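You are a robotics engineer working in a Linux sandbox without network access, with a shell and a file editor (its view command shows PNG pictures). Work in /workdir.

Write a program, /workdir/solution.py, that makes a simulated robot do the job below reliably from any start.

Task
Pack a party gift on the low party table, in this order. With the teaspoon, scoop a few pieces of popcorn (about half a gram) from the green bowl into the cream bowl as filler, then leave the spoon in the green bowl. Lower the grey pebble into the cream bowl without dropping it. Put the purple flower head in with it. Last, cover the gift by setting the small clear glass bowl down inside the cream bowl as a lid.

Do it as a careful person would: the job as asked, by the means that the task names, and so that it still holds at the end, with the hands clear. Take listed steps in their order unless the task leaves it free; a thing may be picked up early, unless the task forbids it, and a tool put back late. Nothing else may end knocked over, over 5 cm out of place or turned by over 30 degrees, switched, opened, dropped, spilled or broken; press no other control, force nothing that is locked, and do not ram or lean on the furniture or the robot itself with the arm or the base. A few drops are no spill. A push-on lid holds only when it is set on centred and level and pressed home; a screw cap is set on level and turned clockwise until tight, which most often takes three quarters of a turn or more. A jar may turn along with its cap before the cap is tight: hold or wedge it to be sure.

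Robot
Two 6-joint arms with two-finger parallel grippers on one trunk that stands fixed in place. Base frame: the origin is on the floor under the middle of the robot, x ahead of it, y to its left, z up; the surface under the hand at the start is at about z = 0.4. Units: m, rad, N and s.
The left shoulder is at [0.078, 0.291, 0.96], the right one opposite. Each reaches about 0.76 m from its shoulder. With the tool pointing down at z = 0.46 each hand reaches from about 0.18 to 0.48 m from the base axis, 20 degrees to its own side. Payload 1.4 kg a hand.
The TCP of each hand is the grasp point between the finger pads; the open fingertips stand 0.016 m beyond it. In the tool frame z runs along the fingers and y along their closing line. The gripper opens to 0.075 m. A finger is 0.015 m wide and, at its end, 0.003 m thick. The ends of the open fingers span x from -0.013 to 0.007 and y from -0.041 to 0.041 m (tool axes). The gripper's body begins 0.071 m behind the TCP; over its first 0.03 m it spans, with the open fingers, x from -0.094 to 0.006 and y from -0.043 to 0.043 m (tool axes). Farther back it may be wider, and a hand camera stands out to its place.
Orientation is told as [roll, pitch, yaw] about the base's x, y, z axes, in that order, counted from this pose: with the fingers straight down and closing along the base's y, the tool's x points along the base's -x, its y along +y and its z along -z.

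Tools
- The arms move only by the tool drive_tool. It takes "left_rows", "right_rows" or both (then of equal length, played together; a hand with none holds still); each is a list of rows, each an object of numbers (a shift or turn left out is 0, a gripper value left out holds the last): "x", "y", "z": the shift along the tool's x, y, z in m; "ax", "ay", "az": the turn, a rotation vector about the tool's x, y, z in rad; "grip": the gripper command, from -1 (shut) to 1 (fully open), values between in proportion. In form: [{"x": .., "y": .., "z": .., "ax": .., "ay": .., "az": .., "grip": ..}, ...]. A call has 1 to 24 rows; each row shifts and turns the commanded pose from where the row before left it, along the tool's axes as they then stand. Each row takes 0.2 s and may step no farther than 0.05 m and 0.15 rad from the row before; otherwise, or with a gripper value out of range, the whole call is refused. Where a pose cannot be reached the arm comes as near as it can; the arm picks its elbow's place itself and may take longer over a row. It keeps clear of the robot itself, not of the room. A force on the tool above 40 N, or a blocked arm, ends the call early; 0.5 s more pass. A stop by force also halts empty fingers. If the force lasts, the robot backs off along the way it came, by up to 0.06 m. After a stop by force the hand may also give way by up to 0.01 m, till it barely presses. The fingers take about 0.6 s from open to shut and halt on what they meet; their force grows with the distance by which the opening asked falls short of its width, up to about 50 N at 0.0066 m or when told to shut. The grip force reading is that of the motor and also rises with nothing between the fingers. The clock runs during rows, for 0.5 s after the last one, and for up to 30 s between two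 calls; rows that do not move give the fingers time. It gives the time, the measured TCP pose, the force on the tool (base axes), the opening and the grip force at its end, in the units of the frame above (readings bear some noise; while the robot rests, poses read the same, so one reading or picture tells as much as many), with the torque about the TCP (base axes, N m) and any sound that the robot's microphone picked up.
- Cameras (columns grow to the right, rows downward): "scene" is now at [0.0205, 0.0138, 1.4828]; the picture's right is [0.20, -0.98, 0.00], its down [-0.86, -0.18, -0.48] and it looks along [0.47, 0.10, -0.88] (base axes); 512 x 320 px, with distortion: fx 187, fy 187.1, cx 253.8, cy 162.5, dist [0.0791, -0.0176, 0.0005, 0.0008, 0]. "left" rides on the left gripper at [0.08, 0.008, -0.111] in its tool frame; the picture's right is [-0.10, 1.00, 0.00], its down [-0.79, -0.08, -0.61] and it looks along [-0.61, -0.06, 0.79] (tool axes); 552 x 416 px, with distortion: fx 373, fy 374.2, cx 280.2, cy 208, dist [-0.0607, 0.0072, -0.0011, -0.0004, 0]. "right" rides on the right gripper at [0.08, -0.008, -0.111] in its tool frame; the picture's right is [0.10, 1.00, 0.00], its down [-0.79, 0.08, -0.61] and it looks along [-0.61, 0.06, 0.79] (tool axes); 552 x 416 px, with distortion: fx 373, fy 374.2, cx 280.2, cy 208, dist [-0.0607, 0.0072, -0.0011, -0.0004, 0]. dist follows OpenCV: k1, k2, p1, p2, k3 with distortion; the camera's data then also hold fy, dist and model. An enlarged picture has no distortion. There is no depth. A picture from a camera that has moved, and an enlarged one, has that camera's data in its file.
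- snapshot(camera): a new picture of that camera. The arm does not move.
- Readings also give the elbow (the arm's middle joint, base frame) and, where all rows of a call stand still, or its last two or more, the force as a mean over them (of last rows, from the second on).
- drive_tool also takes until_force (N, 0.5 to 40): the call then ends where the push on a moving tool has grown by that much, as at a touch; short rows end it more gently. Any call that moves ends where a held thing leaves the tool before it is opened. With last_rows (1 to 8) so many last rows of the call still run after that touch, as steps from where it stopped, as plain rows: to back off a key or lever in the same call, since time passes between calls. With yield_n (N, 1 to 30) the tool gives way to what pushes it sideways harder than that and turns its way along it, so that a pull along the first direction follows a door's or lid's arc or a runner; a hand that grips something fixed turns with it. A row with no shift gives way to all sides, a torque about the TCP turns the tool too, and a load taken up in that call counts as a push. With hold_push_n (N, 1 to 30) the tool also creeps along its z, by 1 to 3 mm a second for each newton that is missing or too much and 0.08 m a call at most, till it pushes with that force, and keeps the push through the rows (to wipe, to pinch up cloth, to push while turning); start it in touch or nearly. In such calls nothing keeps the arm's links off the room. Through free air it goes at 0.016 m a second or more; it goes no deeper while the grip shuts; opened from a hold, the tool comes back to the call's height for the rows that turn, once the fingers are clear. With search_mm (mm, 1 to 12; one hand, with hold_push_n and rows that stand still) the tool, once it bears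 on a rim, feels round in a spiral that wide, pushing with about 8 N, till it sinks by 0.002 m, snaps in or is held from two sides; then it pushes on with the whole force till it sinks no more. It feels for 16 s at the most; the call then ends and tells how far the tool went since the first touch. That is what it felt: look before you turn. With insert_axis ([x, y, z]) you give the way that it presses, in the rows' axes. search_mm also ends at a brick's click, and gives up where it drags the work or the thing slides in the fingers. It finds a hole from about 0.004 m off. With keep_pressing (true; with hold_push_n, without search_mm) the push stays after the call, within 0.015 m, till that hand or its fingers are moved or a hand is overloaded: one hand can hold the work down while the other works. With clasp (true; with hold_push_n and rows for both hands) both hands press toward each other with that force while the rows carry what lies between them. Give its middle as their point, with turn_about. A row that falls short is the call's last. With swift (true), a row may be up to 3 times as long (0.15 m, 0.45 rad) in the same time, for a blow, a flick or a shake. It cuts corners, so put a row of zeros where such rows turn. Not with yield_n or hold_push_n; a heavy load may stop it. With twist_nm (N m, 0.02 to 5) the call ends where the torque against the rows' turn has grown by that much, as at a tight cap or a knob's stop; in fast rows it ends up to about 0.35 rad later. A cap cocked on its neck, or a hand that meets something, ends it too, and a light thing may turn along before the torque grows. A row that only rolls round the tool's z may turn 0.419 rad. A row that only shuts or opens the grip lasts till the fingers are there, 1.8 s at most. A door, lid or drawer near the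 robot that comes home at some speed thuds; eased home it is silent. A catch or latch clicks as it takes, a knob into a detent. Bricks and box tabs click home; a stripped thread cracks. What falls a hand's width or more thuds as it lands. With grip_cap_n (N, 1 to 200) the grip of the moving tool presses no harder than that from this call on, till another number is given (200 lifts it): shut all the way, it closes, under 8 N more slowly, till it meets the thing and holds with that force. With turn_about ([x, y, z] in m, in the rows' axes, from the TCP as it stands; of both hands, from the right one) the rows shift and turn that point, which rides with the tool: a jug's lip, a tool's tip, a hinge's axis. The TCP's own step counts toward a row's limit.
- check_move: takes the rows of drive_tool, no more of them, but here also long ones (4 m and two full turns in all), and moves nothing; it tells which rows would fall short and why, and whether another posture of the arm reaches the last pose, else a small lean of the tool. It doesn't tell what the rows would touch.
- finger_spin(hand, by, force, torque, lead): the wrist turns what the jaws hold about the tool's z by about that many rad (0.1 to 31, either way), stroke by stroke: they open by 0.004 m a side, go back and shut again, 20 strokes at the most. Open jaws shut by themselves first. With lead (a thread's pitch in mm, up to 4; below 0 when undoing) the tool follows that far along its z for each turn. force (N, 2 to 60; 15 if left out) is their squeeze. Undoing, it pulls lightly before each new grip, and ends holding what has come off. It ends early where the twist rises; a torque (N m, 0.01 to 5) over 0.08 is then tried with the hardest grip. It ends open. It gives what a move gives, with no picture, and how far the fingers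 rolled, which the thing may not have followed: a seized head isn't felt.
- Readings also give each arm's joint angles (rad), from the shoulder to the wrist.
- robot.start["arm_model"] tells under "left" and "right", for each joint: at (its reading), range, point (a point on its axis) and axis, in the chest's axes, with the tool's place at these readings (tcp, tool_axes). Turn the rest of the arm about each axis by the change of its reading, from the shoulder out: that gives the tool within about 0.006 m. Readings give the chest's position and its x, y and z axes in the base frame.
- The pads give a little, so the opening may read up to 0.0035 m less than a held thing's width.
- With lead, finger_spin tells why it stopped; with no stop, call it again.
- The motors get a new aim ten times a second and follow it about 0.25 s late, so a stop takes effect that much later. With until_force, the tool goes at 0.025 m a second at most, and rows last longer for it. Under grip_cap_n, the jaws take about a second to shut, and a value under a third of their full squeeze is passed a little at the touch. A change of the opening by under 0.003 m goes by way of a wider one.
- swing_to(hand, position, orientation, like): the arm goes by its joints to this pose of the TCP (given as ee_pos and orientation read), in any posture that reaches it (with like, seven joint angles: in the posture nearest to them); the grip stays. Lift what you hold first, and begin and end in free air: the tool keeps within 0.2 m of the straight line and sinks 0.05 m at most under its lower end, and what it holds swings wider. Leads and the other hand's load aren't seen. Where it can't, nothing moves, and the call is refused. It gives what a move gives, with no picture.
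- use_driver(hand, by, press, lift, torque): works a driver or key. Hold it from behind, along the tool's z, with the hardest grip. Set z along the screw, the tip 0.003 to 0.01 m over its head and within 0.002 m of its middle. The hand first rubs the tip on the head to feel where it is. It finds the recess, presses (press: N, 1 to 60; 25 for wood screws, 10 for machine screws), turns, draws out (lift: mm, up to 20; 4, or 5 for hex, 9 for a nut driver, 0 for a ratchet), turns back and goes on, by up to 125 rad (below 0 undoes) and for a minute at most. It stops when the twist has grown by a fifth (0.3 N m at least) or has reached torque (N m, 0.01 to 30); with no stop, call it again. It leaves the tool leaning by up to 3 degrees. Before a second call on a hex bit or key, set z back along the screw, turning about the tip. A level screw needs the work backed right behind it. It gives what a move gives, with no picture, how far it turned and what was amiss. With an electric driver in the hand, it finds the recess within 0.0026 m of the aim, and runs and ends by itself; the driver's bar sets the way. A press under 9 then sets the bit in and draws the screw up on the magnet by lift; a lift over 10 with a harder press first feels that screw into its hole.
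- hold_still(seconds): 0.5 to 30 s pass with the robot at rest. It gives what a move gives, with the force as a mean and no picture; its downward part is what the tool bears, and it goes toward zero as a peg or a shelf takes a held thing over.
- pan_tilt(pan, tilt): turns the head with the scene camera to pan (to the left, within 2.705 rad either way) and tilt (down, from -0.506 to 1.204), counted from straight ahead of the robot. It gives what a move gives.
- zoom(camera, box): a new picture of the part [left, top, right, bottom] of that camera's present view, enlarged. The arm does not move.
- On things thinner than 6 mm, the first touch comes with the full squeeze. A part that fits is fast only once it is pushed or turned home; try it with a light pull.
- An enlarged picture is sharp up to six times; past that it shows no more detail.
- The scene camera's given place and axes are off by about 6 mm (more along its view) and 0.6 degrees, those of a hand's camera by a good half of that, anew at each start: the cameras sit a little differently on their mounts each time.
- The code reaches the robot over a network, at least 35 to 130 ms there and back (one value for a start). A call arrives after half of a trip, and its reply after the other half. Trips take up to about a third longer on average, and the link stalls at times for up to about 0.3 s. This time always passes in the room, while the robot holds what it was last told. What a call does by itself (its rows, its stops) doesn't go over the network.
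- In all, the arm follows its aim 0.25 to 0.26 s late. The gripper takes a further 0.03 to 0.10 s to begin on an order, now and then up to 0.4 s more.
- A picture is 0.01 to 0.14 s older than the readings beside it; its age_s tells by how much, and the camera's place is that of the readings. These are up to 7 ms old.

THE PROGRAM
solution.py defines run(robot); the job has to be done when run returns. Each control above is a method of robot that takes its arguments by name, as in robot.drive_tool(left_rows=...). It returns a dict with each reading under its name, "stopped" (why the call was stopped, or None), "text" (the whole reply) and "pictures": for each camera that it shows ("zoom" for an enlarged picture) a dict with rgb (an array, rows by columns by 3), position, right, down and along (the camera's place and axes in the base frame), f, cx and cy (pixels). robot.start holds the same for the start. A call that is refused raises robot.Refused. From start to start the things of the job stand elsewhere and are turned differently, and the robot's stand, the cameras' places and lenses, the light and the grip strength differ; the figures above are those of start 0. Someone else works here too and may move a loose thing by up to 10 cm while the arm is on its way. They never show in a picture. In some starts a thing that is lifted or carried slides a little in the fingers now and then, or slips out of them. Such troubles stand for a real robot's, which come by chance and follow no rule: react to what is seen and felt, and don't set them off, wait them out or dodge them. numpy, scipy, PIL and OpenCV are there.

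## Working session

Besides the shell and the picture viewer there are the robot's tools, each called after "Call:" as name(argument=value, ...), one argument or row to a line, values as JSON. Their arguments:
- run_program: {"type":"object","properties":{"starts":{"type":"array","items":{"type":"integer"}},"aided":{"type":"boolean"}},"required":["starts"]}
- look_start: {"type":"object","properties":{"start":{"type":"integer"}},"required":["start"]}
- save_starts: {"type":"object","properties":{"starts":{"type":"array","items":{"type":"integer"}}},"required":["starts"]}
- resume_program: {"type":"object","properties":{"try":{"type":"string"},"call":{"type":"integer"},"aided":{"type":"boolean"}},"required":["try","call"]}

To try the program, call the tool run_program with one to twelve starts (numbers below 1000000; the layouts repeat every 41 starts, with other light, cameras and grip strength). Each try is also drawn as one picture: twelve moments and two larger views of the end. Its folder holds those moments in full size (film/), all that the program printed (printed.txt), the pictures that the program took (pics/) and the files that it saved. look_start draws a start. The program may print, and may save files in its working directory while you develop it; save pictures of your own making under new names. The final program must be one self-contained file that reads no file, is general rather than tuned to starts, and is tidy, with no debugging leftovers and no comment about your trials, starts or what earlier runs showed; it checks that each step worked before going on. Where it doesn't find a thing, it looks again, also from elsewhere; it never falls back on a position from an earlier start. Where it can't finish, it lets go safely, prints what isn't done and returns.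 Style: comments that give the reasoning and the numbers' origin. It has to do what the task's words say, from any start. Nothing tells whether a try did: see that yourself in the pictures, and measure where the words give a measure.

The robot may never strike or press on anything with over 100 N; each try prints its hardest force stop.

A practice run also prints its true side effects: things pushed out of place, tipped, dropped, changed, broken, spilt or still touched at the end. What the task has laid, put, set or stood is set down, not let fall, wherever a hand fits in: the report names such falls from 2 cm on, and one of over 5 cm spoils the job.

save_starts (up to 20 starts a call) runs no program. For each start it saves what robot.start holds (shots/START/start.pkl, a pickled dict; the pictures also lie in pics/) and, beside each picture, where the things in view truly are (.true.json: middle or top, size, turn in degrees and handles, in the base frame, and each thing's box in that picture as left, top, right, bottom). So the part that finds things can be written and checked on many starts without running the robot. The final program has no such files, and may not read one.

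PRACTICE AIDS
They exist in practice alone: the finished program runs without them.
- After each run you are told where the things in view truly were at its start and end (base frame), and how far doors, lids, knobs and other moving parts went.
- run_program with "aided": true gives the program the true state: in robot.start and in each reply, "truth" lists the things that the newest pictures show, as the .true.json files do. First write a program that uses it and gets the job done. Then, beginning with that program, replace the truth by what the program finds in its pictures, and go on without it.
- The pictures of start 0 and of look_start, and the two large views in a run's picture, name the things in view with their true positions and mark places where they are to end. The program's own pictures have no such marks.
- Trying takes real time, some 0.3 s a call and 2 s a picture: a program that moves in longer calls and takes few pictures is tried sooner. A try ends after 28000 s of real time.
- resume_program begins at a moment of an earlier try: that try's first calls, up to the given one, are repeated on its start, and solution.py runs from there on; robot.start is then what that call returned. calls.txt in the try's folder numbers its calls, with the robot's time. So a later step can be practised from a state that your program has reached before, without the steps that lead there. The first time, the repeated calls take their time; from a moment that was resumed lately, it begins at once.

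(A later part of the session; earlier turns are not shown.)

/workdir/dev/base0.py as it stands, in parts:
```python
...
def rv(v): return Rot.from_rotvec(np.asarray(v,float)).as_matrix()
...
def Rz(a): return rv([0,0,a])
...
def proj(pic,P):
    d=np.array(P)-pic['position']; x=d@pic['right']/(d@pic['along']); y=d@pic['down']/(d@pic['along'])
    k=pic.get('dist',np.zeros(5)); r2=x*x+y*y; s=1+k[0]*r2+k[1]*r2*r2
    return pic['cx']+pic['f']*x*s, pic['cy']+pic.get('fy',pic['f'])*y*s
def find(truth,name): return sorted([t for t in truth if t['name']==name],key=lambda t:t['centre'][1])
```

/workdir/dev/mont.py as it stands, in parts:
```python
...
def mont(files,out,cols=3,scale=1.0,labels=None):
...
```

Call:
run_program(
  starts=[0,2,5],
  aided=true,
)

```text
start 0: the program ran to its end; ended at 100 s after 97 calls; force stops 0; side effects: none; picture: runs/005_start0/film.png
truly, at the start (base frame, m): teaspoon middle [0.565, -0.366, 0.407], turned -56.0 degrees; snack bowl middle [0.381, -0.201, 0.431], turned -22.0 degrees; snack bowl middle [0.445, -0.019, 0.431], turned 3.0 degrees; painted pebble middle [0.491, 0.139, 0.416], turned 180.0 degrees; fresh flower head middle [0.463, 0.27, 0.406], turned -59.0 degrees; glass rinse bowl middle [0.49, 0.14, 0.42], turned 180.0 degrees; fine paint brush middle [0.363, 0.169, 0.403], turned -1.0 degrees; fine paint brush middle [0.371, 0.171, 0.403], turned -1.0 degrees; fine paint brush middle [0.378, 0.173, 0.403], turned 0.0 degrees; fine paint brush middle [0.385, 0.175, 0.403], turned 0.0 degrees; fine paint brush middle [0.392, 0.177, 0.403], turned 0.0 degrees; fine paint brush middle [0.356, 0.177, 0.403], turned -1.0 degrees; fine paint brush middle [0.349, 0.175, 0.403], turned -1.0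 degrees; flameless candle middle [0.723, -0.166, 0.473], turned -30.0 degrees; candle switch middle [0.709, -0.192, 0.424], slid to 0.009 (shut 0.0, open 0.009); flip lid middle [0.81, -0.208, 0.548], turned to -0.0 degrees (shut 0.0, open 150.0)
truly, at the end (base frame, m): teaspoon middle [0.565, -0.366, 0.407], turned -56.0 degrees; snack bowl middle [0.381, -0.201, 0.431], turned -22.0 degrees; snack bowl middle [0.445, -0.019, 0.431], turned 3.0 degrees; painted pebble middle [0.491, 0.139, 0.416], turned 180.0 degrees; fresh flower head middle [0.463, 0.27, 0.406], turned -59.0 degrees; glass rinse bowl middle [0.49, 0.14, 0.42], turned 180.0 degrees; fine paint brush middle [0.356, 0.177, 0.403], turned -1.0 degrees; fine paint brush middle [0.349, 0.175, 0.403], turned -1.0 degrees; fine paint brush middle [0.392, 0.177, 0.403], turned 0.0 degrees; fine paint brush middle [0.385, 0.175, 0.403], turned 0.0 degrees; fine paint brush middle [0.378, 0.173, 0.403], turned 0.0 degrees; fine paint brush middle [0.371, 0.171, 0.403], turned -1.0 degrees; fine paint brush middle [0.363, 0.169, 0.403], turned -1.0 degrees
truly, parts that move: candle switch slides from 0 (shut) to 9 (open) mm: 9 at the start, 9 to 9 on the way, 9 at the end; flip lid turns from 0 (shut) to 150 (open) degrees: -0 at the start, -0 to -0 on the way, -0 at the end; flip lid turns from 0 (shut) to 150 (open) degrees: -0 at the start, -0 to -0 on the way, -0 at the end; flip lid turns from 0 (shut) to 150 (open) degrees: -0 at the start, -0 to -0 on the way, -0 at the end; flip lid turns from 0 (shut) to 150 (open) degrees: -0 at the start, -0 to -0 on the way, -0 at the end; flip lid turns from 0 (shut) to 150 (open) degrees: -0 at the start, -0 to -0 on the way, -0 at the end; flip lid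 turns from 0 (shut) to 150 (open) degrees: -0 at the start, -0 to -0 on the way, -0 at the end
0.0352  0.6198] err mm [ 3.8 -0.7  4.9] deg [-0.4 -0.4 -0. ] F [2.0, -2.2, -0.8] w 0.0751
   q cmd [0.831 1.322 0.    1.174 0.694 1.852 1.524] dq [-0.005 -0.013  0.     0.006 -0.006  0.002 -0.007]
l t 80.5 cmd [0.4028 0.1022 0.5501] err mm [ 3.8 -3.6  5. ] deg [-0.3 -0.4  0.5] F [-2.5, -0.3, 6.4] w 0.0751
   q cmd [ 0.531  1.313  0.     1.689 -0.153  1.569 -0.076] dq [ 0.003 -0.013  0.    -0.003  0.006  0.002  0.01 ]
l t 82.0 cmd [0.3447 0.1731 0.5871] err mm [-4.   0.7 -5.4] deg [0.5 0.9 0.3] F [-0.3, -1.1, -1.0] w 0.0751
   q cmd [ 0.359  1.124  0.     2.299 -0.72   1.382 -0.291] dq [ 0.006  0.017  0.    -0.009  0.008  0.009  0.01 ]
l t 83.4 cmd [0.4195 0.0973 0.5859] err mm [ 1.8 -0.5  2.4] deg [-0.6  0.1 -0.1] F [-5.8, 5.1, 5.2] w 0.0751
   q cmd [ 0.548  1.328  0.     1.365  0.369  1.597 -0.224] dq [-0.005 -0.007  0.     0.003 -0.001 -0.01  -0.006]
l t 84.2 cmd [0.4295 0.0973 0.5859] err mm [ 1.4 -3.7  3. ] deg [-0.9 -0.2  0.1] F [-5.4, 3.5, 3.9] w 0.0751
l t 85.0 cmd [0.4095 0.0973 0.5859] err mm [-6.9  6.7 -9.1] deg [0.3 1.8 0.1] F [5.1, -2.5, -6.1] w 0.0751
l t 85.8 cmd [0.4195 0.1073 0.5859] err mm [-8.7  1.3 -7. ] deg [0.1 1.2 0. ] F [-1.0, -0.4, -1.7] w 0.0751
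l t 86.7 cmd [0.4195 0.0873 0.5859] err mm [ 4.1 -1.5  3.6] deg [-0.9 -0.4  0. ] F [-3.5, 4.0, 3.5] w 0.0751
l t 88.5 cmd [0.4957 0.1609 0.6487] err mm [ 2.2 -0.8  3.9] deg [ 0.2 -0.5  0.2] F [-10.5, 3.9, 3.5] w 0.0751
   q cmd [ 0.341  1.449  0.     0.788  1.043  1.425 -1.081] dq [ 0.001 -0.007  0.     0.001  0.001  0.006  0.008]
l t 90.7 cmd [0.3695 0.1078 0.638 ] err mm [-2.7  2.6 -4.5] deg [ 0.   0.7 -0.1] F [2.8, -2.4, -4.0] w 0.0751
   q cmd [0.572 1.019 0.    1.824 0.159 1.616 0.039] dq [-0.005  0.012  0.     0.    -0.002 -0.007 -0.004]
l t 92.5 cmd [0.3817 0.0545 0.6006] err mm [ 2.7 -0.8  3.2] deg [-0.4 -0.2 -0. ] F [-4.6, 4.0, 4.3] w 0.0751
   q cmd [0.619 1.208 0.    1.576 0.237 1.662 0.702] dq [-0.003 -0.007  0.    -0.     0.002 -0.004 -0.004]
l t 94.1 cmd [0.3248 0.1161 0.5863] err mm [ 1.9 -2.3  0.6] deg [-0.1 -0.1  0.2] F [0.1, -0.6, 1.6] w 0.0751
   q cmd [ 0.606  1.122  0.     2.255 -0.67   1.644  0.29 ] dq [ 0.003 -0.001  0.    -0.007  0.005  0.002  0.005]
l t 96.1 cmd [0.4047 0.0317 0.614 ] err mm [ 2.9 -1.8  2.1] deg [-1.  -0.3  0.6] F [-4.3, 4.0, 3.2] w 0.0751
   q cmd [0.756 1.778 0.    0.307 1.242 1.862 0.158] dq [-0.006 -0.038  0.     0.063 -0.039 -0.01   0.003]
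l t 99.7 cmd [0.33 0.45 0.72] err mm [-5.1 -1.5 -6.7] deg [-0.   0.9  0.1] F [-0.6, -1.3, -1.2] w 0.0751

start 2: the program ran to its end; ended at 97 s after 97 calls; force stops 0; side effects: none; picture: runs/005_start2/film.png
truly, at the start (base frame, m): teaspoon middle [0.491, -0.275, 0.407], turned -6.0 degrees; snack bowl middle [0.472, -0.137, 0.431], turned -6.0 degrees; snack bowl middle [0.45, 0.03, 0.431], turned 180.0 degrees; painted pebble middle [0.492, 0.189, 0.416], turned 180.0 degrees; fresh flower head middle [0.552, 0.319, 0.406], turned 44.0 degrees; glass rinse bowl middle [0.49, 0.19, 0.42], turned 180.0 degrees; fine paint brush middle [0.392, 0.227, 0.403], turned 0.0 degrees; fine paint brush middle [0.385, 0.225, 0.403], turned 0.0 degrees; fine paint brush middle [0.378, 0.223, 0.403], turned 0.0 degrees; fine paint brush middle [0.371, 0.221, 0.403], turned -1.0 degrees; fine paint brush middle [0.363, 0.219, 0.403], turned -1.0 degrees; fine paint brush middle [0.356, 0.227, 0.403], turned -1.0 degrees; fine paint brush middle [0.349, 0.225, 0.403], turned -1.0 degrees; glass goblet middle [0.688, 0.049, 0.49], turned 100.0 degrees; large clay pot middle [0.767, 0.193, 0.476], turned 33.0 degrees
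truly, at the end (base frame, m): teaspoon middle [0.491, -0.275, 0.407], turned -6.0 degrees; snack bowl middle [0.472, -0.137, 0.431], turned -6.0 degrees; snack bowl middle [0.45, 0.03, 0.431], turned 180.0 degrees; painted pebble middle [0.492, 0.189, 0.416], turned 180.0 degrees; fresh flower head middle [0.552, 0.319, 0.406], turned 44.0 degrees; glass rinse bowl middle [0.49, 0.19, 0.42], turned 180.0 degrees; fine paint brush middle [0.356, 0.227, 0.403], turned -1.0 degrees; fine paint brush middle [0.349, 0.225, 0.403], turned -1.0 degrees; fine paint brush middle [0.385, 0.225, 0.403], turned 0.0 degrees; fine paint brush middle [0.392, 0.227, 0.403], turned 0.0 degrees; fine paint brush middle [0.378, 0.223, 0.403], turned 0.0 degrees; fine paint brush middle [0.371, 0.221, 0.403], turned -1.0 degrees; fine paint brush middle [0.363, 0.219, 0.403], turned -1.0 degrees
truly, parts that move: candle switch slides from 0 (shut) to 9 (open) mm: 9 at the start, 9 to 9 on the way, 9 at the end; flip lid turns from 0 (shut) to 150 (open) degrees: -0 at the start, -0 to -0 on the way, -0 at the end; flip lid turns from 0 (shut) to 150 (open) degrees: -0 at the start, -0 to -0 on the way, -0 at the end; flip lid turns from 0 (shut) to 150 (open) degrees: -0 at the start, -0 to -0 on the way, -0 at the end; flip lid turns from 0 (shut) to 150 (open) degrees: -0 at the start, -0 to -0 on the way, -0 at the end; flip lid turns from 0 (shut) to 150 (open) degrees: -0 at the start, -0 to -0 on the way, -0 at the end
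 72.0 cmd [0.4179 0.1422 0.5857] err mm [ 2.1 -0.9  4.8] deg [-0.5 -0.5  0. ] F [-4.6, 2.9, 5.0] w 0.0751
   q cmd [ 0.452  1.274  0.     1.514  0.27   1.598 -0.223] dq [-0.002 -0.019  0.     0.015 -0.008 -0.003 -0.002]
l t 73.8 cmd [0.4897 0.2068 0.6512] err mm [ 0.2 -2.3  5. ] deg [ 0.1 -0.8  0.2] F [-10.3, 2.5, 4.1] w 0.0751
   q cmd [ 0.254  1.359  0.     0.977  0.954  1.448 -1.07 ] dq [ 0.006 -0.027  0.     0.034 -0.02   0.004  0.009]
l t 76.3 cmd [0.3653 0.1443 0.6373] err mm [-5.2  1.4 -6.1] deg [0.1 0.8 0.1] F [3.7, -0.5, -4.5] w 0.0751
   q cmd [0.497 0.981 0.    1.939 0.078 1.639 0.057] dq [ 0.002  0.017  0.     0.002 -0.006 -0.004  0.004]
l t 78.1 cmd [0.3836 0.0962 0.5999] err mm [3.  0.1 4.3] deg [-0.3 -0.4  0.2] F [-2.9, 2.7, 4.2] w 0.0751
   q cmd [0.529 1.161 0.    1.716 0.135 1.666 0.708] dq [-0.005 -0.014  0.     0.007 -0.002 -0.001 -0.001]
l t 78.9 cmd [0.3936 0.0962 0.5999] err mm [ 0.9 -2.1  3.4] deg [-0.5 -0.6  0.3] F [-2.8, 1.7, 2.5] w 0.0751
l t 79.7 cmd [0.3736 0.0962 0.5999] err mm [-6.5  4.9 -5.6] deg [0.5 1.2 0.1] F [3.5, -1.4, -4.6] w 0.0751
l t 80.5 cmd [0.3836 0.1062 0.5999] err mm [-5.8  1.5 -3.9] deg [0.3 0.5 0.1] F [-0.8, -0.1, -1.3] w 0.0751
l t 81.3 cmd [0.3836 0.0862 0.5999] err mm [ 0.  -1.   2.1] deg [-0.4 -0.4  0.1] F [0.6, 1.0, -1.1] w 0.0751
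l t 83.1 cmd [0.3237 0.1567 0.5859] err mm [ 2.8 -3.4  2.1] deg [-0.2 -1.1  0.3] F [-0.6, 0.8, 4.2] w 0.0751
   q cmd [ 0.477  1.132  0.     2.347 -0.783  1.604  0.27 ] dq [ 0.01  -0.005  0.     0.002 -0.015  0.01   0.011]
l t 85.3 cmd [0.4055 0.0787 0.613 ] err mm [ 2.9 -2.1  1.2] deg [-0.8 -0.4  0.6] F [-6.6, 6.1, 5.4] w 0.0751
   q cmd [0.669 1.475 0.    0.956 0.868 1.862 0.165] dq [-0.002 -0.004  0.    -0.003 -0.004 -0.007  0.008]
l t 88.7 cmd [0.451  0.1143 0.5815] err mm [-6.   2.  -7.2] deg [ 0.5  0.8 -0.5] F [0.7, -0.6, -2.1] w 0.0751
   q cmd [0.248 1.373 0.    1.4   0.314 1.309 1.314] dq [ 0.002  0.016  0.    -0.004  0.002  0.005 -0.008]
l t 92.1 cmd [0.4222 0.1122 0.6086] err mm [-5.7  1.7 -4.7] deg [0.1 0.8 0.5] F [4.2, -2.1, -4.2] w 0.0751
   q cmd [0.525 1.382 0.    1.147 0.688 1.689 0.014] dq [ 0.     0.007  0.     0.008 -0.004 -0.007  0.009]
l t 94.1 cmd [0.3941 0.2445 0.5944] err mm [-5.1  2.5 -4.2] deg [0.1 0.4 0.4] F [-1.2, -0.6, 0.1] w 0.0751
   q cmd [ 0.092  1.089  0.     2.076 -0.259  1.224 -0.888] dq [-0.005  0.012  0.     0.01  -0.015  0.001  0.   ]
l t 96.8 cmd [0.33 0.45 0.72] err mm [-5.  -2.  -3.9] deg [-0.9  0.7 -0.5] F [-2.6, -1.4, -0.2] w 0.0751

start 5: the program ran to its end; ended at 108 s after 97 calls; force stops 0; side effects: none; picture: runs/005_start5/film.png
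truly, at the start (base frame, m): teaspoon middle [0.409, -0.326, 0.407], turned 168.0 degrees; snack bowl middle [0.353, -0.155, 0.431], turned -86.0 degrees; snack bowl middle [0.4, 0.03, 0.431], turned 180.0 degrees; painted pebble middle [0.442, 0.189, 0.416], turned 180.0 degrees; fresh flower head middle [0.549, 0.298, 0.406], turned -98.0 degrees; glass rinse bowl middle [0.44, 0.19, 0.42], turned 180.0 degrees; fine paint brush middle [0.342, 0.227, 0.403], turned 0.0 degrees; fine paint brush middle [0.335, 0.225, 0.403], turned 0.0 degrees; fine paint brush middle [0.328, 0.223, 0.403], turned 0.0 degrees; fine paint brush middle [0.321, 0.221, 0.403], turned -1.0 degrees; fine paint brush middle [0.313, 0.219, 0.403], turned -1.0 degrees; fine paint brush middle [0.306, 0.227, 0.403], turned -1.0 degrees; fine paint brush middle [0.299, 0.225, 0.403], turned -1.0 degrees; glass goblet middle [0.638, 0.049, 0.49], turned 100.0 degrees; flameless candle middle [0.673, -0.116, 0.473], turned -30.0 degrees; large clay pot middle [0.717, 0.193, 0.476], turned 33.0 degrees
truly, at the end (base frame, m): teaspoon middle [0.409, -0.326, 0.407], turned 168.0 degrees; snack bowl middle [0.353, -0.155, 0.431], turned -86.0 degrees; snack bowl middle [0.4, 0.03, 0.431], turned 180.0 degrees; painted pebble middle [0.442, 0.189, 0.416], turned 180.0 degrees; fresh flower head middle [0.549, 0.298, 0.406], turned -98.0 degrees; glass rinse bowl middle [0.44, 0.19, 0.42], turned 180.0 degrees; flip lid middle [0.781, -0.222, 0.548], turned to -0.0 degrees (shut 0.0, open 150.0); flip lid middle [0.807, -0.25, 0.548], turned to -0.0 degrees (shut 0.0, open 150.0); flip lid middle [0.766, -0.192, 0.548], turned to -0.0 degrees (shut 0.0, open 150.0); paint bottle middle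 [0.781, -0.222, 0.497], turned 131.0 degrees; paint bottle middle [0.807, -0.25, 0.497], turned 155.0 degrees; fine paint brush middle [0.342, 0.227, 0.403], turned 0.0 degrees; fine paint brush middle [0.306, 0.227, 0.403], turned -1.0 degrees; fine paint brush middle [0.335, 0.225, 0.403], turned 0.0 degrees; flip lid middle [0.84, -0.268, 0.548], turned to -0.0 degrees (shut 0.0, open 150.0); fine paint brush middle [0.328, 0.223, 0.403], turned 0.0 degrees
truly, parts that move: candle switch slides from 0 (shut) to 9 (open) mm: 9 at the start, 9 to 9 on the way, 9 at the end; flip lid turns from 0 (shut) to 150 (open) degrees: -0 at the start, -0 to -0 on the way, -0 at the end; flip lid turns from 0 (shut) to 150 (open) degrees: -0 at the start, -0 to -0 on the way, -0 at the end; flip lid turns from 0 (shut) to 150 (open) degrees: -0 at the start, -0 to -0 on the way, -0 at the end; flip lid turns from 0 (shut) to 150 (open) degrees: -0 at the start, -0 to -0 on the way, -0 at the end; flip lid turns from 0 (shut) to 150 (open) degrees: -0 at the start, -0 to -0 on the way, -0 at the end; flip lid turns from 0 (shut) to 150 (open) degrees: -0 at the start, -0 to -0 on the way, -0 at the end; flip lid turns from 0 (shut) to 150 (open) degrees: -0 at the start, -0 to -0 on the way, -0 at the end
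7 cmd [0.3262 0.0133 0.6206] err mm [4.2 0.8 3.5] deg [ 0.  -0.7  0.1] F [-1.3, 1.5, 3.1] w 0.075
   q cmd [0.829 1.125 0.    1.651 0.408 1.845 1.566] dq [-0.005 -0.01   0.     0.004 -0.001  0.009 -0.004]
l t 86.7 cmd [0.3531 0.1484 0.55  ] err mm [ 2.6 -1.8  3.6] deg [ 0.  -0.4  0.3] F [-0.6, -0.6, 1.6] w 0.075
   q cmd [ 0.488  1.251  0.     2.004 -0.407  1.573 -0.074] dq [ 0.002 -0.012  0.     0.001  0.004  0.005  0.006]
l t 88.3 cmd [0.2925 0.2168 0.5874] err mm [-2.8  0.8 -2. ] deg [0.4 0.6 0.2] F [1.0, -2.6, 0.2] w 0.075
   q cmd [ 0.261  1.172  0.     2.527 -0.984  1.36  -0.34 ] dq [ 0.004  0.008  0.    -0.003  0.003  0.007  0.007]
l t 89.9 cmd [0.37   0.1447 0.5858] err mm [3.5 0.1 3.5] deg [-0.6 -0.7  0.1] F [-1.5, 1.4, 4.3] w 0.075
   q cmd [ 0.505  1.19   0.     1.763  0.107  1.598 -0.221] dq [-0.006 -0.014  0.     0.01  -0.011 -0.005 -0.002]
l t 90.8 cmd [0.38   0.1447 0.5858] err mm [ 2.1 -2.3  3.2] deg [-0.5 -0.6  0.1] F [-3.1, 1.3, 3.4] w 0.075
l t 92.0 cmd [0.36   0.1447 0.5858] err mm [-4.2  4.9 -3.7] deg [0.2 0.9 0.2] F [3.0, -0.6, -5.8] w 0.075
l t 93.1 cmd [0.37   0.1547 0.5858] err mm [-6.2  1.3 -3. ] deg [0.1 0.6 0.1] F [-2.7, 0.0, -0.7] w 0.075
l t 94.1 cmd [0.37   0.1347 0.5858] err mm [ 2.3 -0.1  2.6] deg [-0.5 -0.4  0. ] F [-3.3, 1.8, 3.4] w 0.075
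l t 96.0 cmd [0.4441 0.2088 0.6499] err mm [ 0.2 -1.   1.8] deg [ 0.3 -0.3  0.2] F [-3.9, 0.3, 1.9] w 0.075
   q cmd [ 0.276  1.185  0.     1.371  0.733  1.439 -1.099] dq [ 0.003 -0.007  0.     0.004 -0.003  0.004  0.008]
l t 98.6 cmd [0.3187 0.1513 0.6377] err mm [-2.8  2.9 -2.5] deg [ 0.1  0.8 -0.1] F [4.0, -0.6, -3.8] w 0.075
   q cmd [ 0.545  0.914  0.     2.15  -0.063  1.628  0.056] dq [-0.006  0.008  0.     0.     0.004 -0.005 -0.005]
l t 101.0 cmd [0.4144 0.1033 0.641 ] err mm [2.2 0.5 3.2] deg [-0.1 -0.6 -0.6] F [-6.6, 2.0, 3.7] w 0.075
   q cmd [0.37  1.404 0.    1.012 0.957 1.404 0.69 ] dq [ 0.    -0.011  0.     0.004 -0.002  0.004 -0.011]
l t 102.8 cmd [0.3338 0.1003 0.6003] err mm [-3.6  4.2 -4.9] deg [0.2 1.  0. ] F [2.6, -1.7, -4.8] w 0.075
   q cmd [ 0.591  1.092  0.     1.936 -0.01   1.666  0.719] dq [-0.008  0.016  0.    -0.004  0.003 -0.01  -0.007]
l t 104.6 cmd [0.2755 0.1615 0.5861] err mm [ 0.8 -0.4  2.3] deg [ 0.2 -0.2  0.2] F [1.4, -1.4, 3.9] w 0.075
   q cmd [ 0.561  1.166  0.     2.501 -0.965  1.632  0.295] dq [ 0.003 -0.011  0.     0.004  0.005  0.007  0.003]
l t 107.6 cmd [0.33 0.45 0.72] err mm [ 0.3 -2.3  1.6] deg [ 0.1 -0.7  0.1] F [-3.8, -3.2, 3.4] w 0.075
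```

```bash
ls /workdir/runs
```

```text
002_start1
004_start0
005_start0
005_start2
005_start5
```

```bash
cd /workdir; ls runs/005_start0; cat > /tmp/a.py <<'E'
import sys; sys.path.insert(0,'dev')
from base0 import *; from mont import mont; import cv2
st,log=pickle.load(open('runs/005_start0/log.pkl','rb'))
S=[l for l in log if l[0]=='snap' and l[1]!='scene' and l[2]=='']
print([t.get('box') for t in S[0][5]])
T=st['truth']; ims=[]
for l in S[::2][:12]:
    pic=l[3]; im=pic['rgb'][...,::-1].copy()
    for t in find(T,'snack bowl')+find(T,'glass rinse bowl'):
        for a in np.linspace(0,6.28,60):
            r=(t['size'][0]+t['size'][1])/4
            u,v=proj(pic,[t['centre'][0]+r*np.cos(a),t['centre'][1]+r*np.sin(a),t['foot_top_z'][1]])
            if abs(u)<2000 and abs(v)<2000: cv2.circle(im,(int(u),int(v)),1,(0,0,255),-1)
    ims.append(im)
mont(ims,'/tmp/m.png',4,0.7)
E
python3 /tmp/a.py
```

```text
calls.txt
film
film.png
log.pkl
pics
printed.txt
solution.py
[None, None, None, None, None, None, None, None, None, None, None, None, None, None, None, None]
```

View /tmp/m.png

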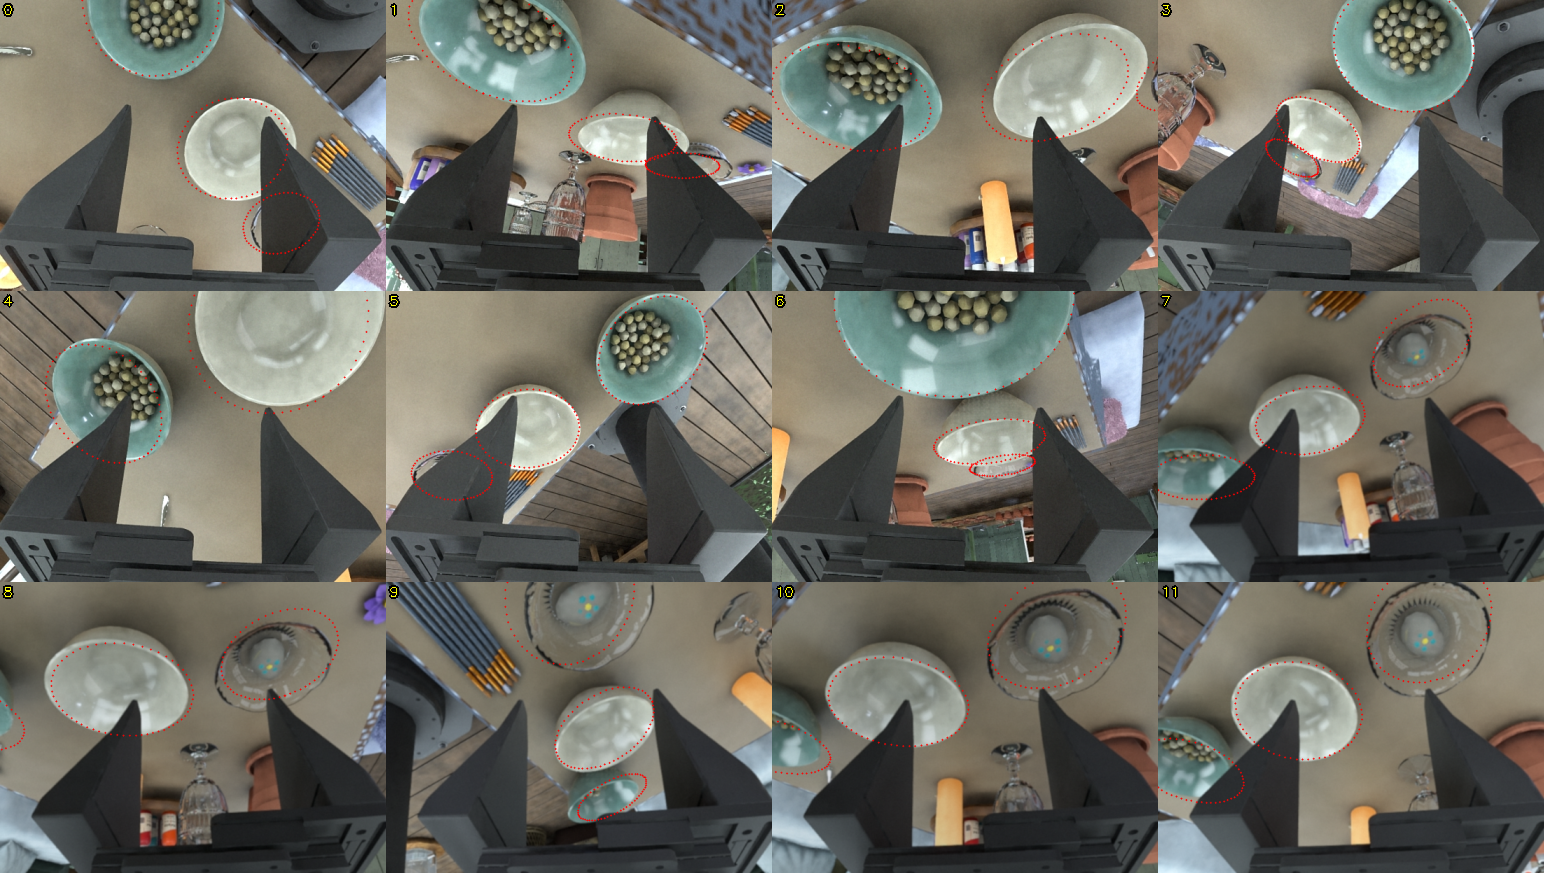

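```bash
cd /workdir; cat > dev/pnp0.py <<'E'
import sys,json; sys.path.insert(0,'dev')
from base0 import *
from scipy.optimize import least_squares
np.set_printoptions(precision=1,suppress=True,linewidth=170)
A=np.linspace(0,2*np.pi,90)
def ring(c,a,b,yaw,z):
    p=np.c_[a*np.cos(A),b*np.sin(A),0*A]@Rz(np.radians(yaw)).T; return p+[c[0],c[1],z]
def shape(t):
    n=t['name']; c=t['centre']
    if n=='snack bowl': return np.r_[ring(c,.072,.070,t['yaw'],.459),ring(c,.055,.055,0,.425),ring(c,.03,.03,0,.401)]
    if n=='glass rinse bowl': return np.r_[ring(c,.063,.060,t['yaw'],.439),ring(c,.03,.03,0,.401)]
    if n=='fresh flower head': return ring(c,.024,.024,0,.406)
    if n=='painted pebble': return np.r_[ring(c,.0315,.0205,t['yaw'],.416),ring(c,.02,.013,t['yaw'],.425)]
    if n=='fine paint brush':
        d=np.array([0,1,0])@Rz(np.radians(t['yaw'])).T*t['size'][2]/2; return np.array([c+d,c-d])
out=[]
for s in range(40):
    st=pickle.load(open(f'shots/{s}/start.pkl','rb'))
    for cam in('left',):
        pic=st['pictures'][cam]; T=[t for t in json.load(open(f'shots/{s}/pics/000_{cam}.true.json'))['things'] if 'box' in t and shape(t) is not None]
        p0=np.array(st[cam+'_ee_pos'])
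        def res(x):
            R=rv(x[:3]); q=dict(pic); q['position']=p0+R@(pic['position']-p0)+x[3:]
            for k in('right','down','along'): q[k]=R@pic[k]
            r=[]
            for t in T:
                u,v=proj(q,shape(t)); e=np.array([u.min(),v.min(),u.max(),v.max()])-t['box']; b=t['box']
                ok=np.array([b[0]>0,b[1]>0,b[2]<550,b[3]<414])
                if not ok.all(): continue
                if 'brush' in t['name']: r+=[.5*(e[0]+e[2])/2,.5*(e[1]+e[3])/2]
                else: r+=list(e)
            return np.r_[r,x[3:]/.02,x[:3]/.2]
        f=least_squares(res,np.zeros(6),loss='soft_l1')
        if len(f.fun)<20: continue
        sd=np.sqrt(np.diag(np.linalg.inv(f.jac.T@f.jac)))*.7
        print(s,cam,'rot',np.degrees(f.x[:3]),'tcp',f.x[3:]*1e3,'rms %.1f'%f.fun.std(),len(f.fun),'sd',np.degrees(sd[:3]),sd[3:]*1e3); out.append(f.x)
out=np.array(out); print(np.degrees(out[:,:3].mean(0)),np.degrees(out[:,:3].std(0)),out[:,3:].mean(0)*1e3,out[:,3:].std(0)*1e3)
E
python3 dev/pnp0.py
```

```text
0 left rot [1.2 1.1 5.9] tcp [ 0.8 -8.2 -1.3] rms 1.0 32 sd [0.7 0.7 0.3] [3.9 4.3 1.7]
1 left rot [ 5.   0.8 -1.2] tcp [ -2.4 -10.   -5.7] rms 1.5 24 sd [1.7 0.7 0.7] [2.7 9.2 4. ]
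3 left rot [ 2.4  4.  -0.4] tcp [ 5.8  0.9 -6.9] rms 0.9 34 sd [0.7 0.7 0.3] [3.5 4.3 1.9]
4 left rot [-0.2 -0.2  3.7] tcp [ 2.4 -6.   1.9] rms 1.1 34 sd [0.8 0.4 0.3] [1.9 4.7 2. ]
5 left rot [ 0.9 -1.5  0.5] tcp [ 2.2  2.  -2.7] rms 3.2 22 sd [0.6 0.8 0.3] [3.5 3.5 2.1]
8 left rot [ 2.1 -3.7 -1.8] tcp [ 7.7 -5.7 -9.2] rms 1.4 22 sd [0.6 0.6 0.3] [2.4 3.2 2.1]
9 left rot [ 1.2 -2.5 -1.7] tcp [ 0.6 -8.8 -7.5] rms 1.0 22 sd [0.7 0.7 0.3] [3.4 4.3 2.5]
10 left rot [2.2 2.1 1.4] tcp [4.2 0.7 1.6] rms 1.0 32 sd [0.7 0.4 0.3] [2.  3.6 1.5]
12 left rot [0.6 2.6 0.2] tcp [2.3 8.9 2.9] rms 1.0 26 sd [1.6 0.8 0.4] [3.7 9.3 5. ]
14 left rot [4.2 3.5 3.4] tcp [16.  -4.   1.3] rms 1.1 32 sd [0.8 0.5 0.3] [2.8 4.9 2.3]
15 left rot [ 2.  -0.1  1.7] tcp [-3.8 -7.4  3.9] rms 1.3 24 sd [0.5 0.8 0.3] [3.5 2.9 1.4]
16 left rot [ 2.8 -2.5  1.9] tcp [ 13.1 -12.3  -2.5] rms 1.2 26 sd [0.7 0.6 0.4] [2.8 4.4 2. ]
17 left rot [ 2.2  0.3 -1.9] tcp [13.6 -3.8 -2.9] rms 1.3 24 sd [0.7 0.8 0.4] [3.9 4.3 2. ]
18 left rot [ 0.4  0.8 -1.4] tcp [ 1.4 -0.9  2.1] rms 0.9 34 sd [0.5 0.5 0.2] [2.3 2.9 1.8]
20 left rot [ 1.2 -0.5  2.5] tcp [ 8.2 -8.8 -2.5] rms 1.1 24 sd [0.8 0.8 0.3] [4.2 4.6 2.6]
22 left rot [3.4 0.5 0.1] tcp [ 11.4 -10.1   7.4] rms 1.2 28 sd [0.6 0.9 0.3] [4.4 3.4 2.6]
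28 left rot [4.  3.  0.4] tcp [ 15.7 -12.6   0.1] rms 1.3 22 sd [0.9 0.8 0.4] [4.  4.5 2.5]
30 left rot [ 0.1 -0.4  4. ] tcp [ 5.4 -7.2 -5.5] rms 1.1 30 sd [0.7 0.6 0.3] [3.  3.8 1.8]
31 left rot [1.9 4.1 2.6] tcp [ 9.4 -7.   0.9] rms 1.1 30 sd [0.7 0.9 0.3] [5.1 4.5 2.2]
33 left rot [ 2.4  5.2 -0.1] tcp [11.3  1.8  5.3] rms 0.9 36 sd [0.9 0.7 0.4] [4.4 6.7 2.4]
34 left rot [ 4.4  0.8 -2.5] tcp [  7.1 -13.7   1.4] rms 1.0 34 sd [0.6 0.6 0.2] [3.2 4.3 2.1]
37 left rot [ 1.7  0.3 -0.6] tcp [  5.6  -6.6 -12. ] rms 1.3 22 sd [0.7 1.1 0.4] [5.9 4.9 2.5]
38 left rot [2.2 4.2 0.6] tcp [ 8.8 -3.3 -6.9] rms 1.4 24 sd [0.7 0.8 0.3] [4.2 4.  1.7]
39 left rot [ 2.3 -1.8 -4.4] tcp [ 3.8 -6.3 -5.3] rms 1.2 22 sd [0.8 0.9 0.4] [4.9 5.4 2.7]
[2.1 0.8 0.5] [1.3 2.3 2.3] [ 6.3 -5.3 -1.7] [5.3 5.3 4.8]
```

```bash
cd /workdir; cat > /tmp/a.py <<'E'
import sys,json; sys.path.insert(0,'dev')
from base0 import *; from mont import mont; import cv2
def feats(rgb):
    L=np.log(cv2.GaussianBlur(rgb.astype(np.float32),(0,0),0.8)+4)
    a=L[...,2]-L[...,0]; b=L[...,1]-(L[...,0]+L[...,2])/2
    return a,b
ims=[]
P=[]
st,log=pickle.load(open('runs/005_start2/log.pkl','rb'))
Z=[l[3] for l in log if l[0]=='zoom']
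P+=[Z[2],Z[0]]
for s,c in((0,'left'),(21,'right'),(13,'left')):
    P.append(pickle.load(open(f'shots/{s}/start.pkl','rb'))['pictures'][c])
for p in P:
    a,b=feats(p['rgb']); 
    h,e=np.histogram(a,200,(-1,1)); m=e[h.argmax()]; mb=np.median(b[abs(a-m)<.03]); print(m,mb)
    ims+=[p['rgb'][...,::-1],cv2.applyColorMap(np.clip((a-m)*300+64,0,255).astype(np.uint8),cv2.COLORMAP_TURBO),cv2.applyColorMap(np.clip((b-mb)*800+128,0,255).astype(np.uint8),cv2.COLORMAP_TURBO)]
mont(ims,'/tmp/m.png',3,0.7)
E
python3 /tmp/a.py
```

```text
-0.33 0.033785343
-0.32 0.03801346
0.11 0.015874386
-0.16 0.0040812492
-0.03 0.008313298
```

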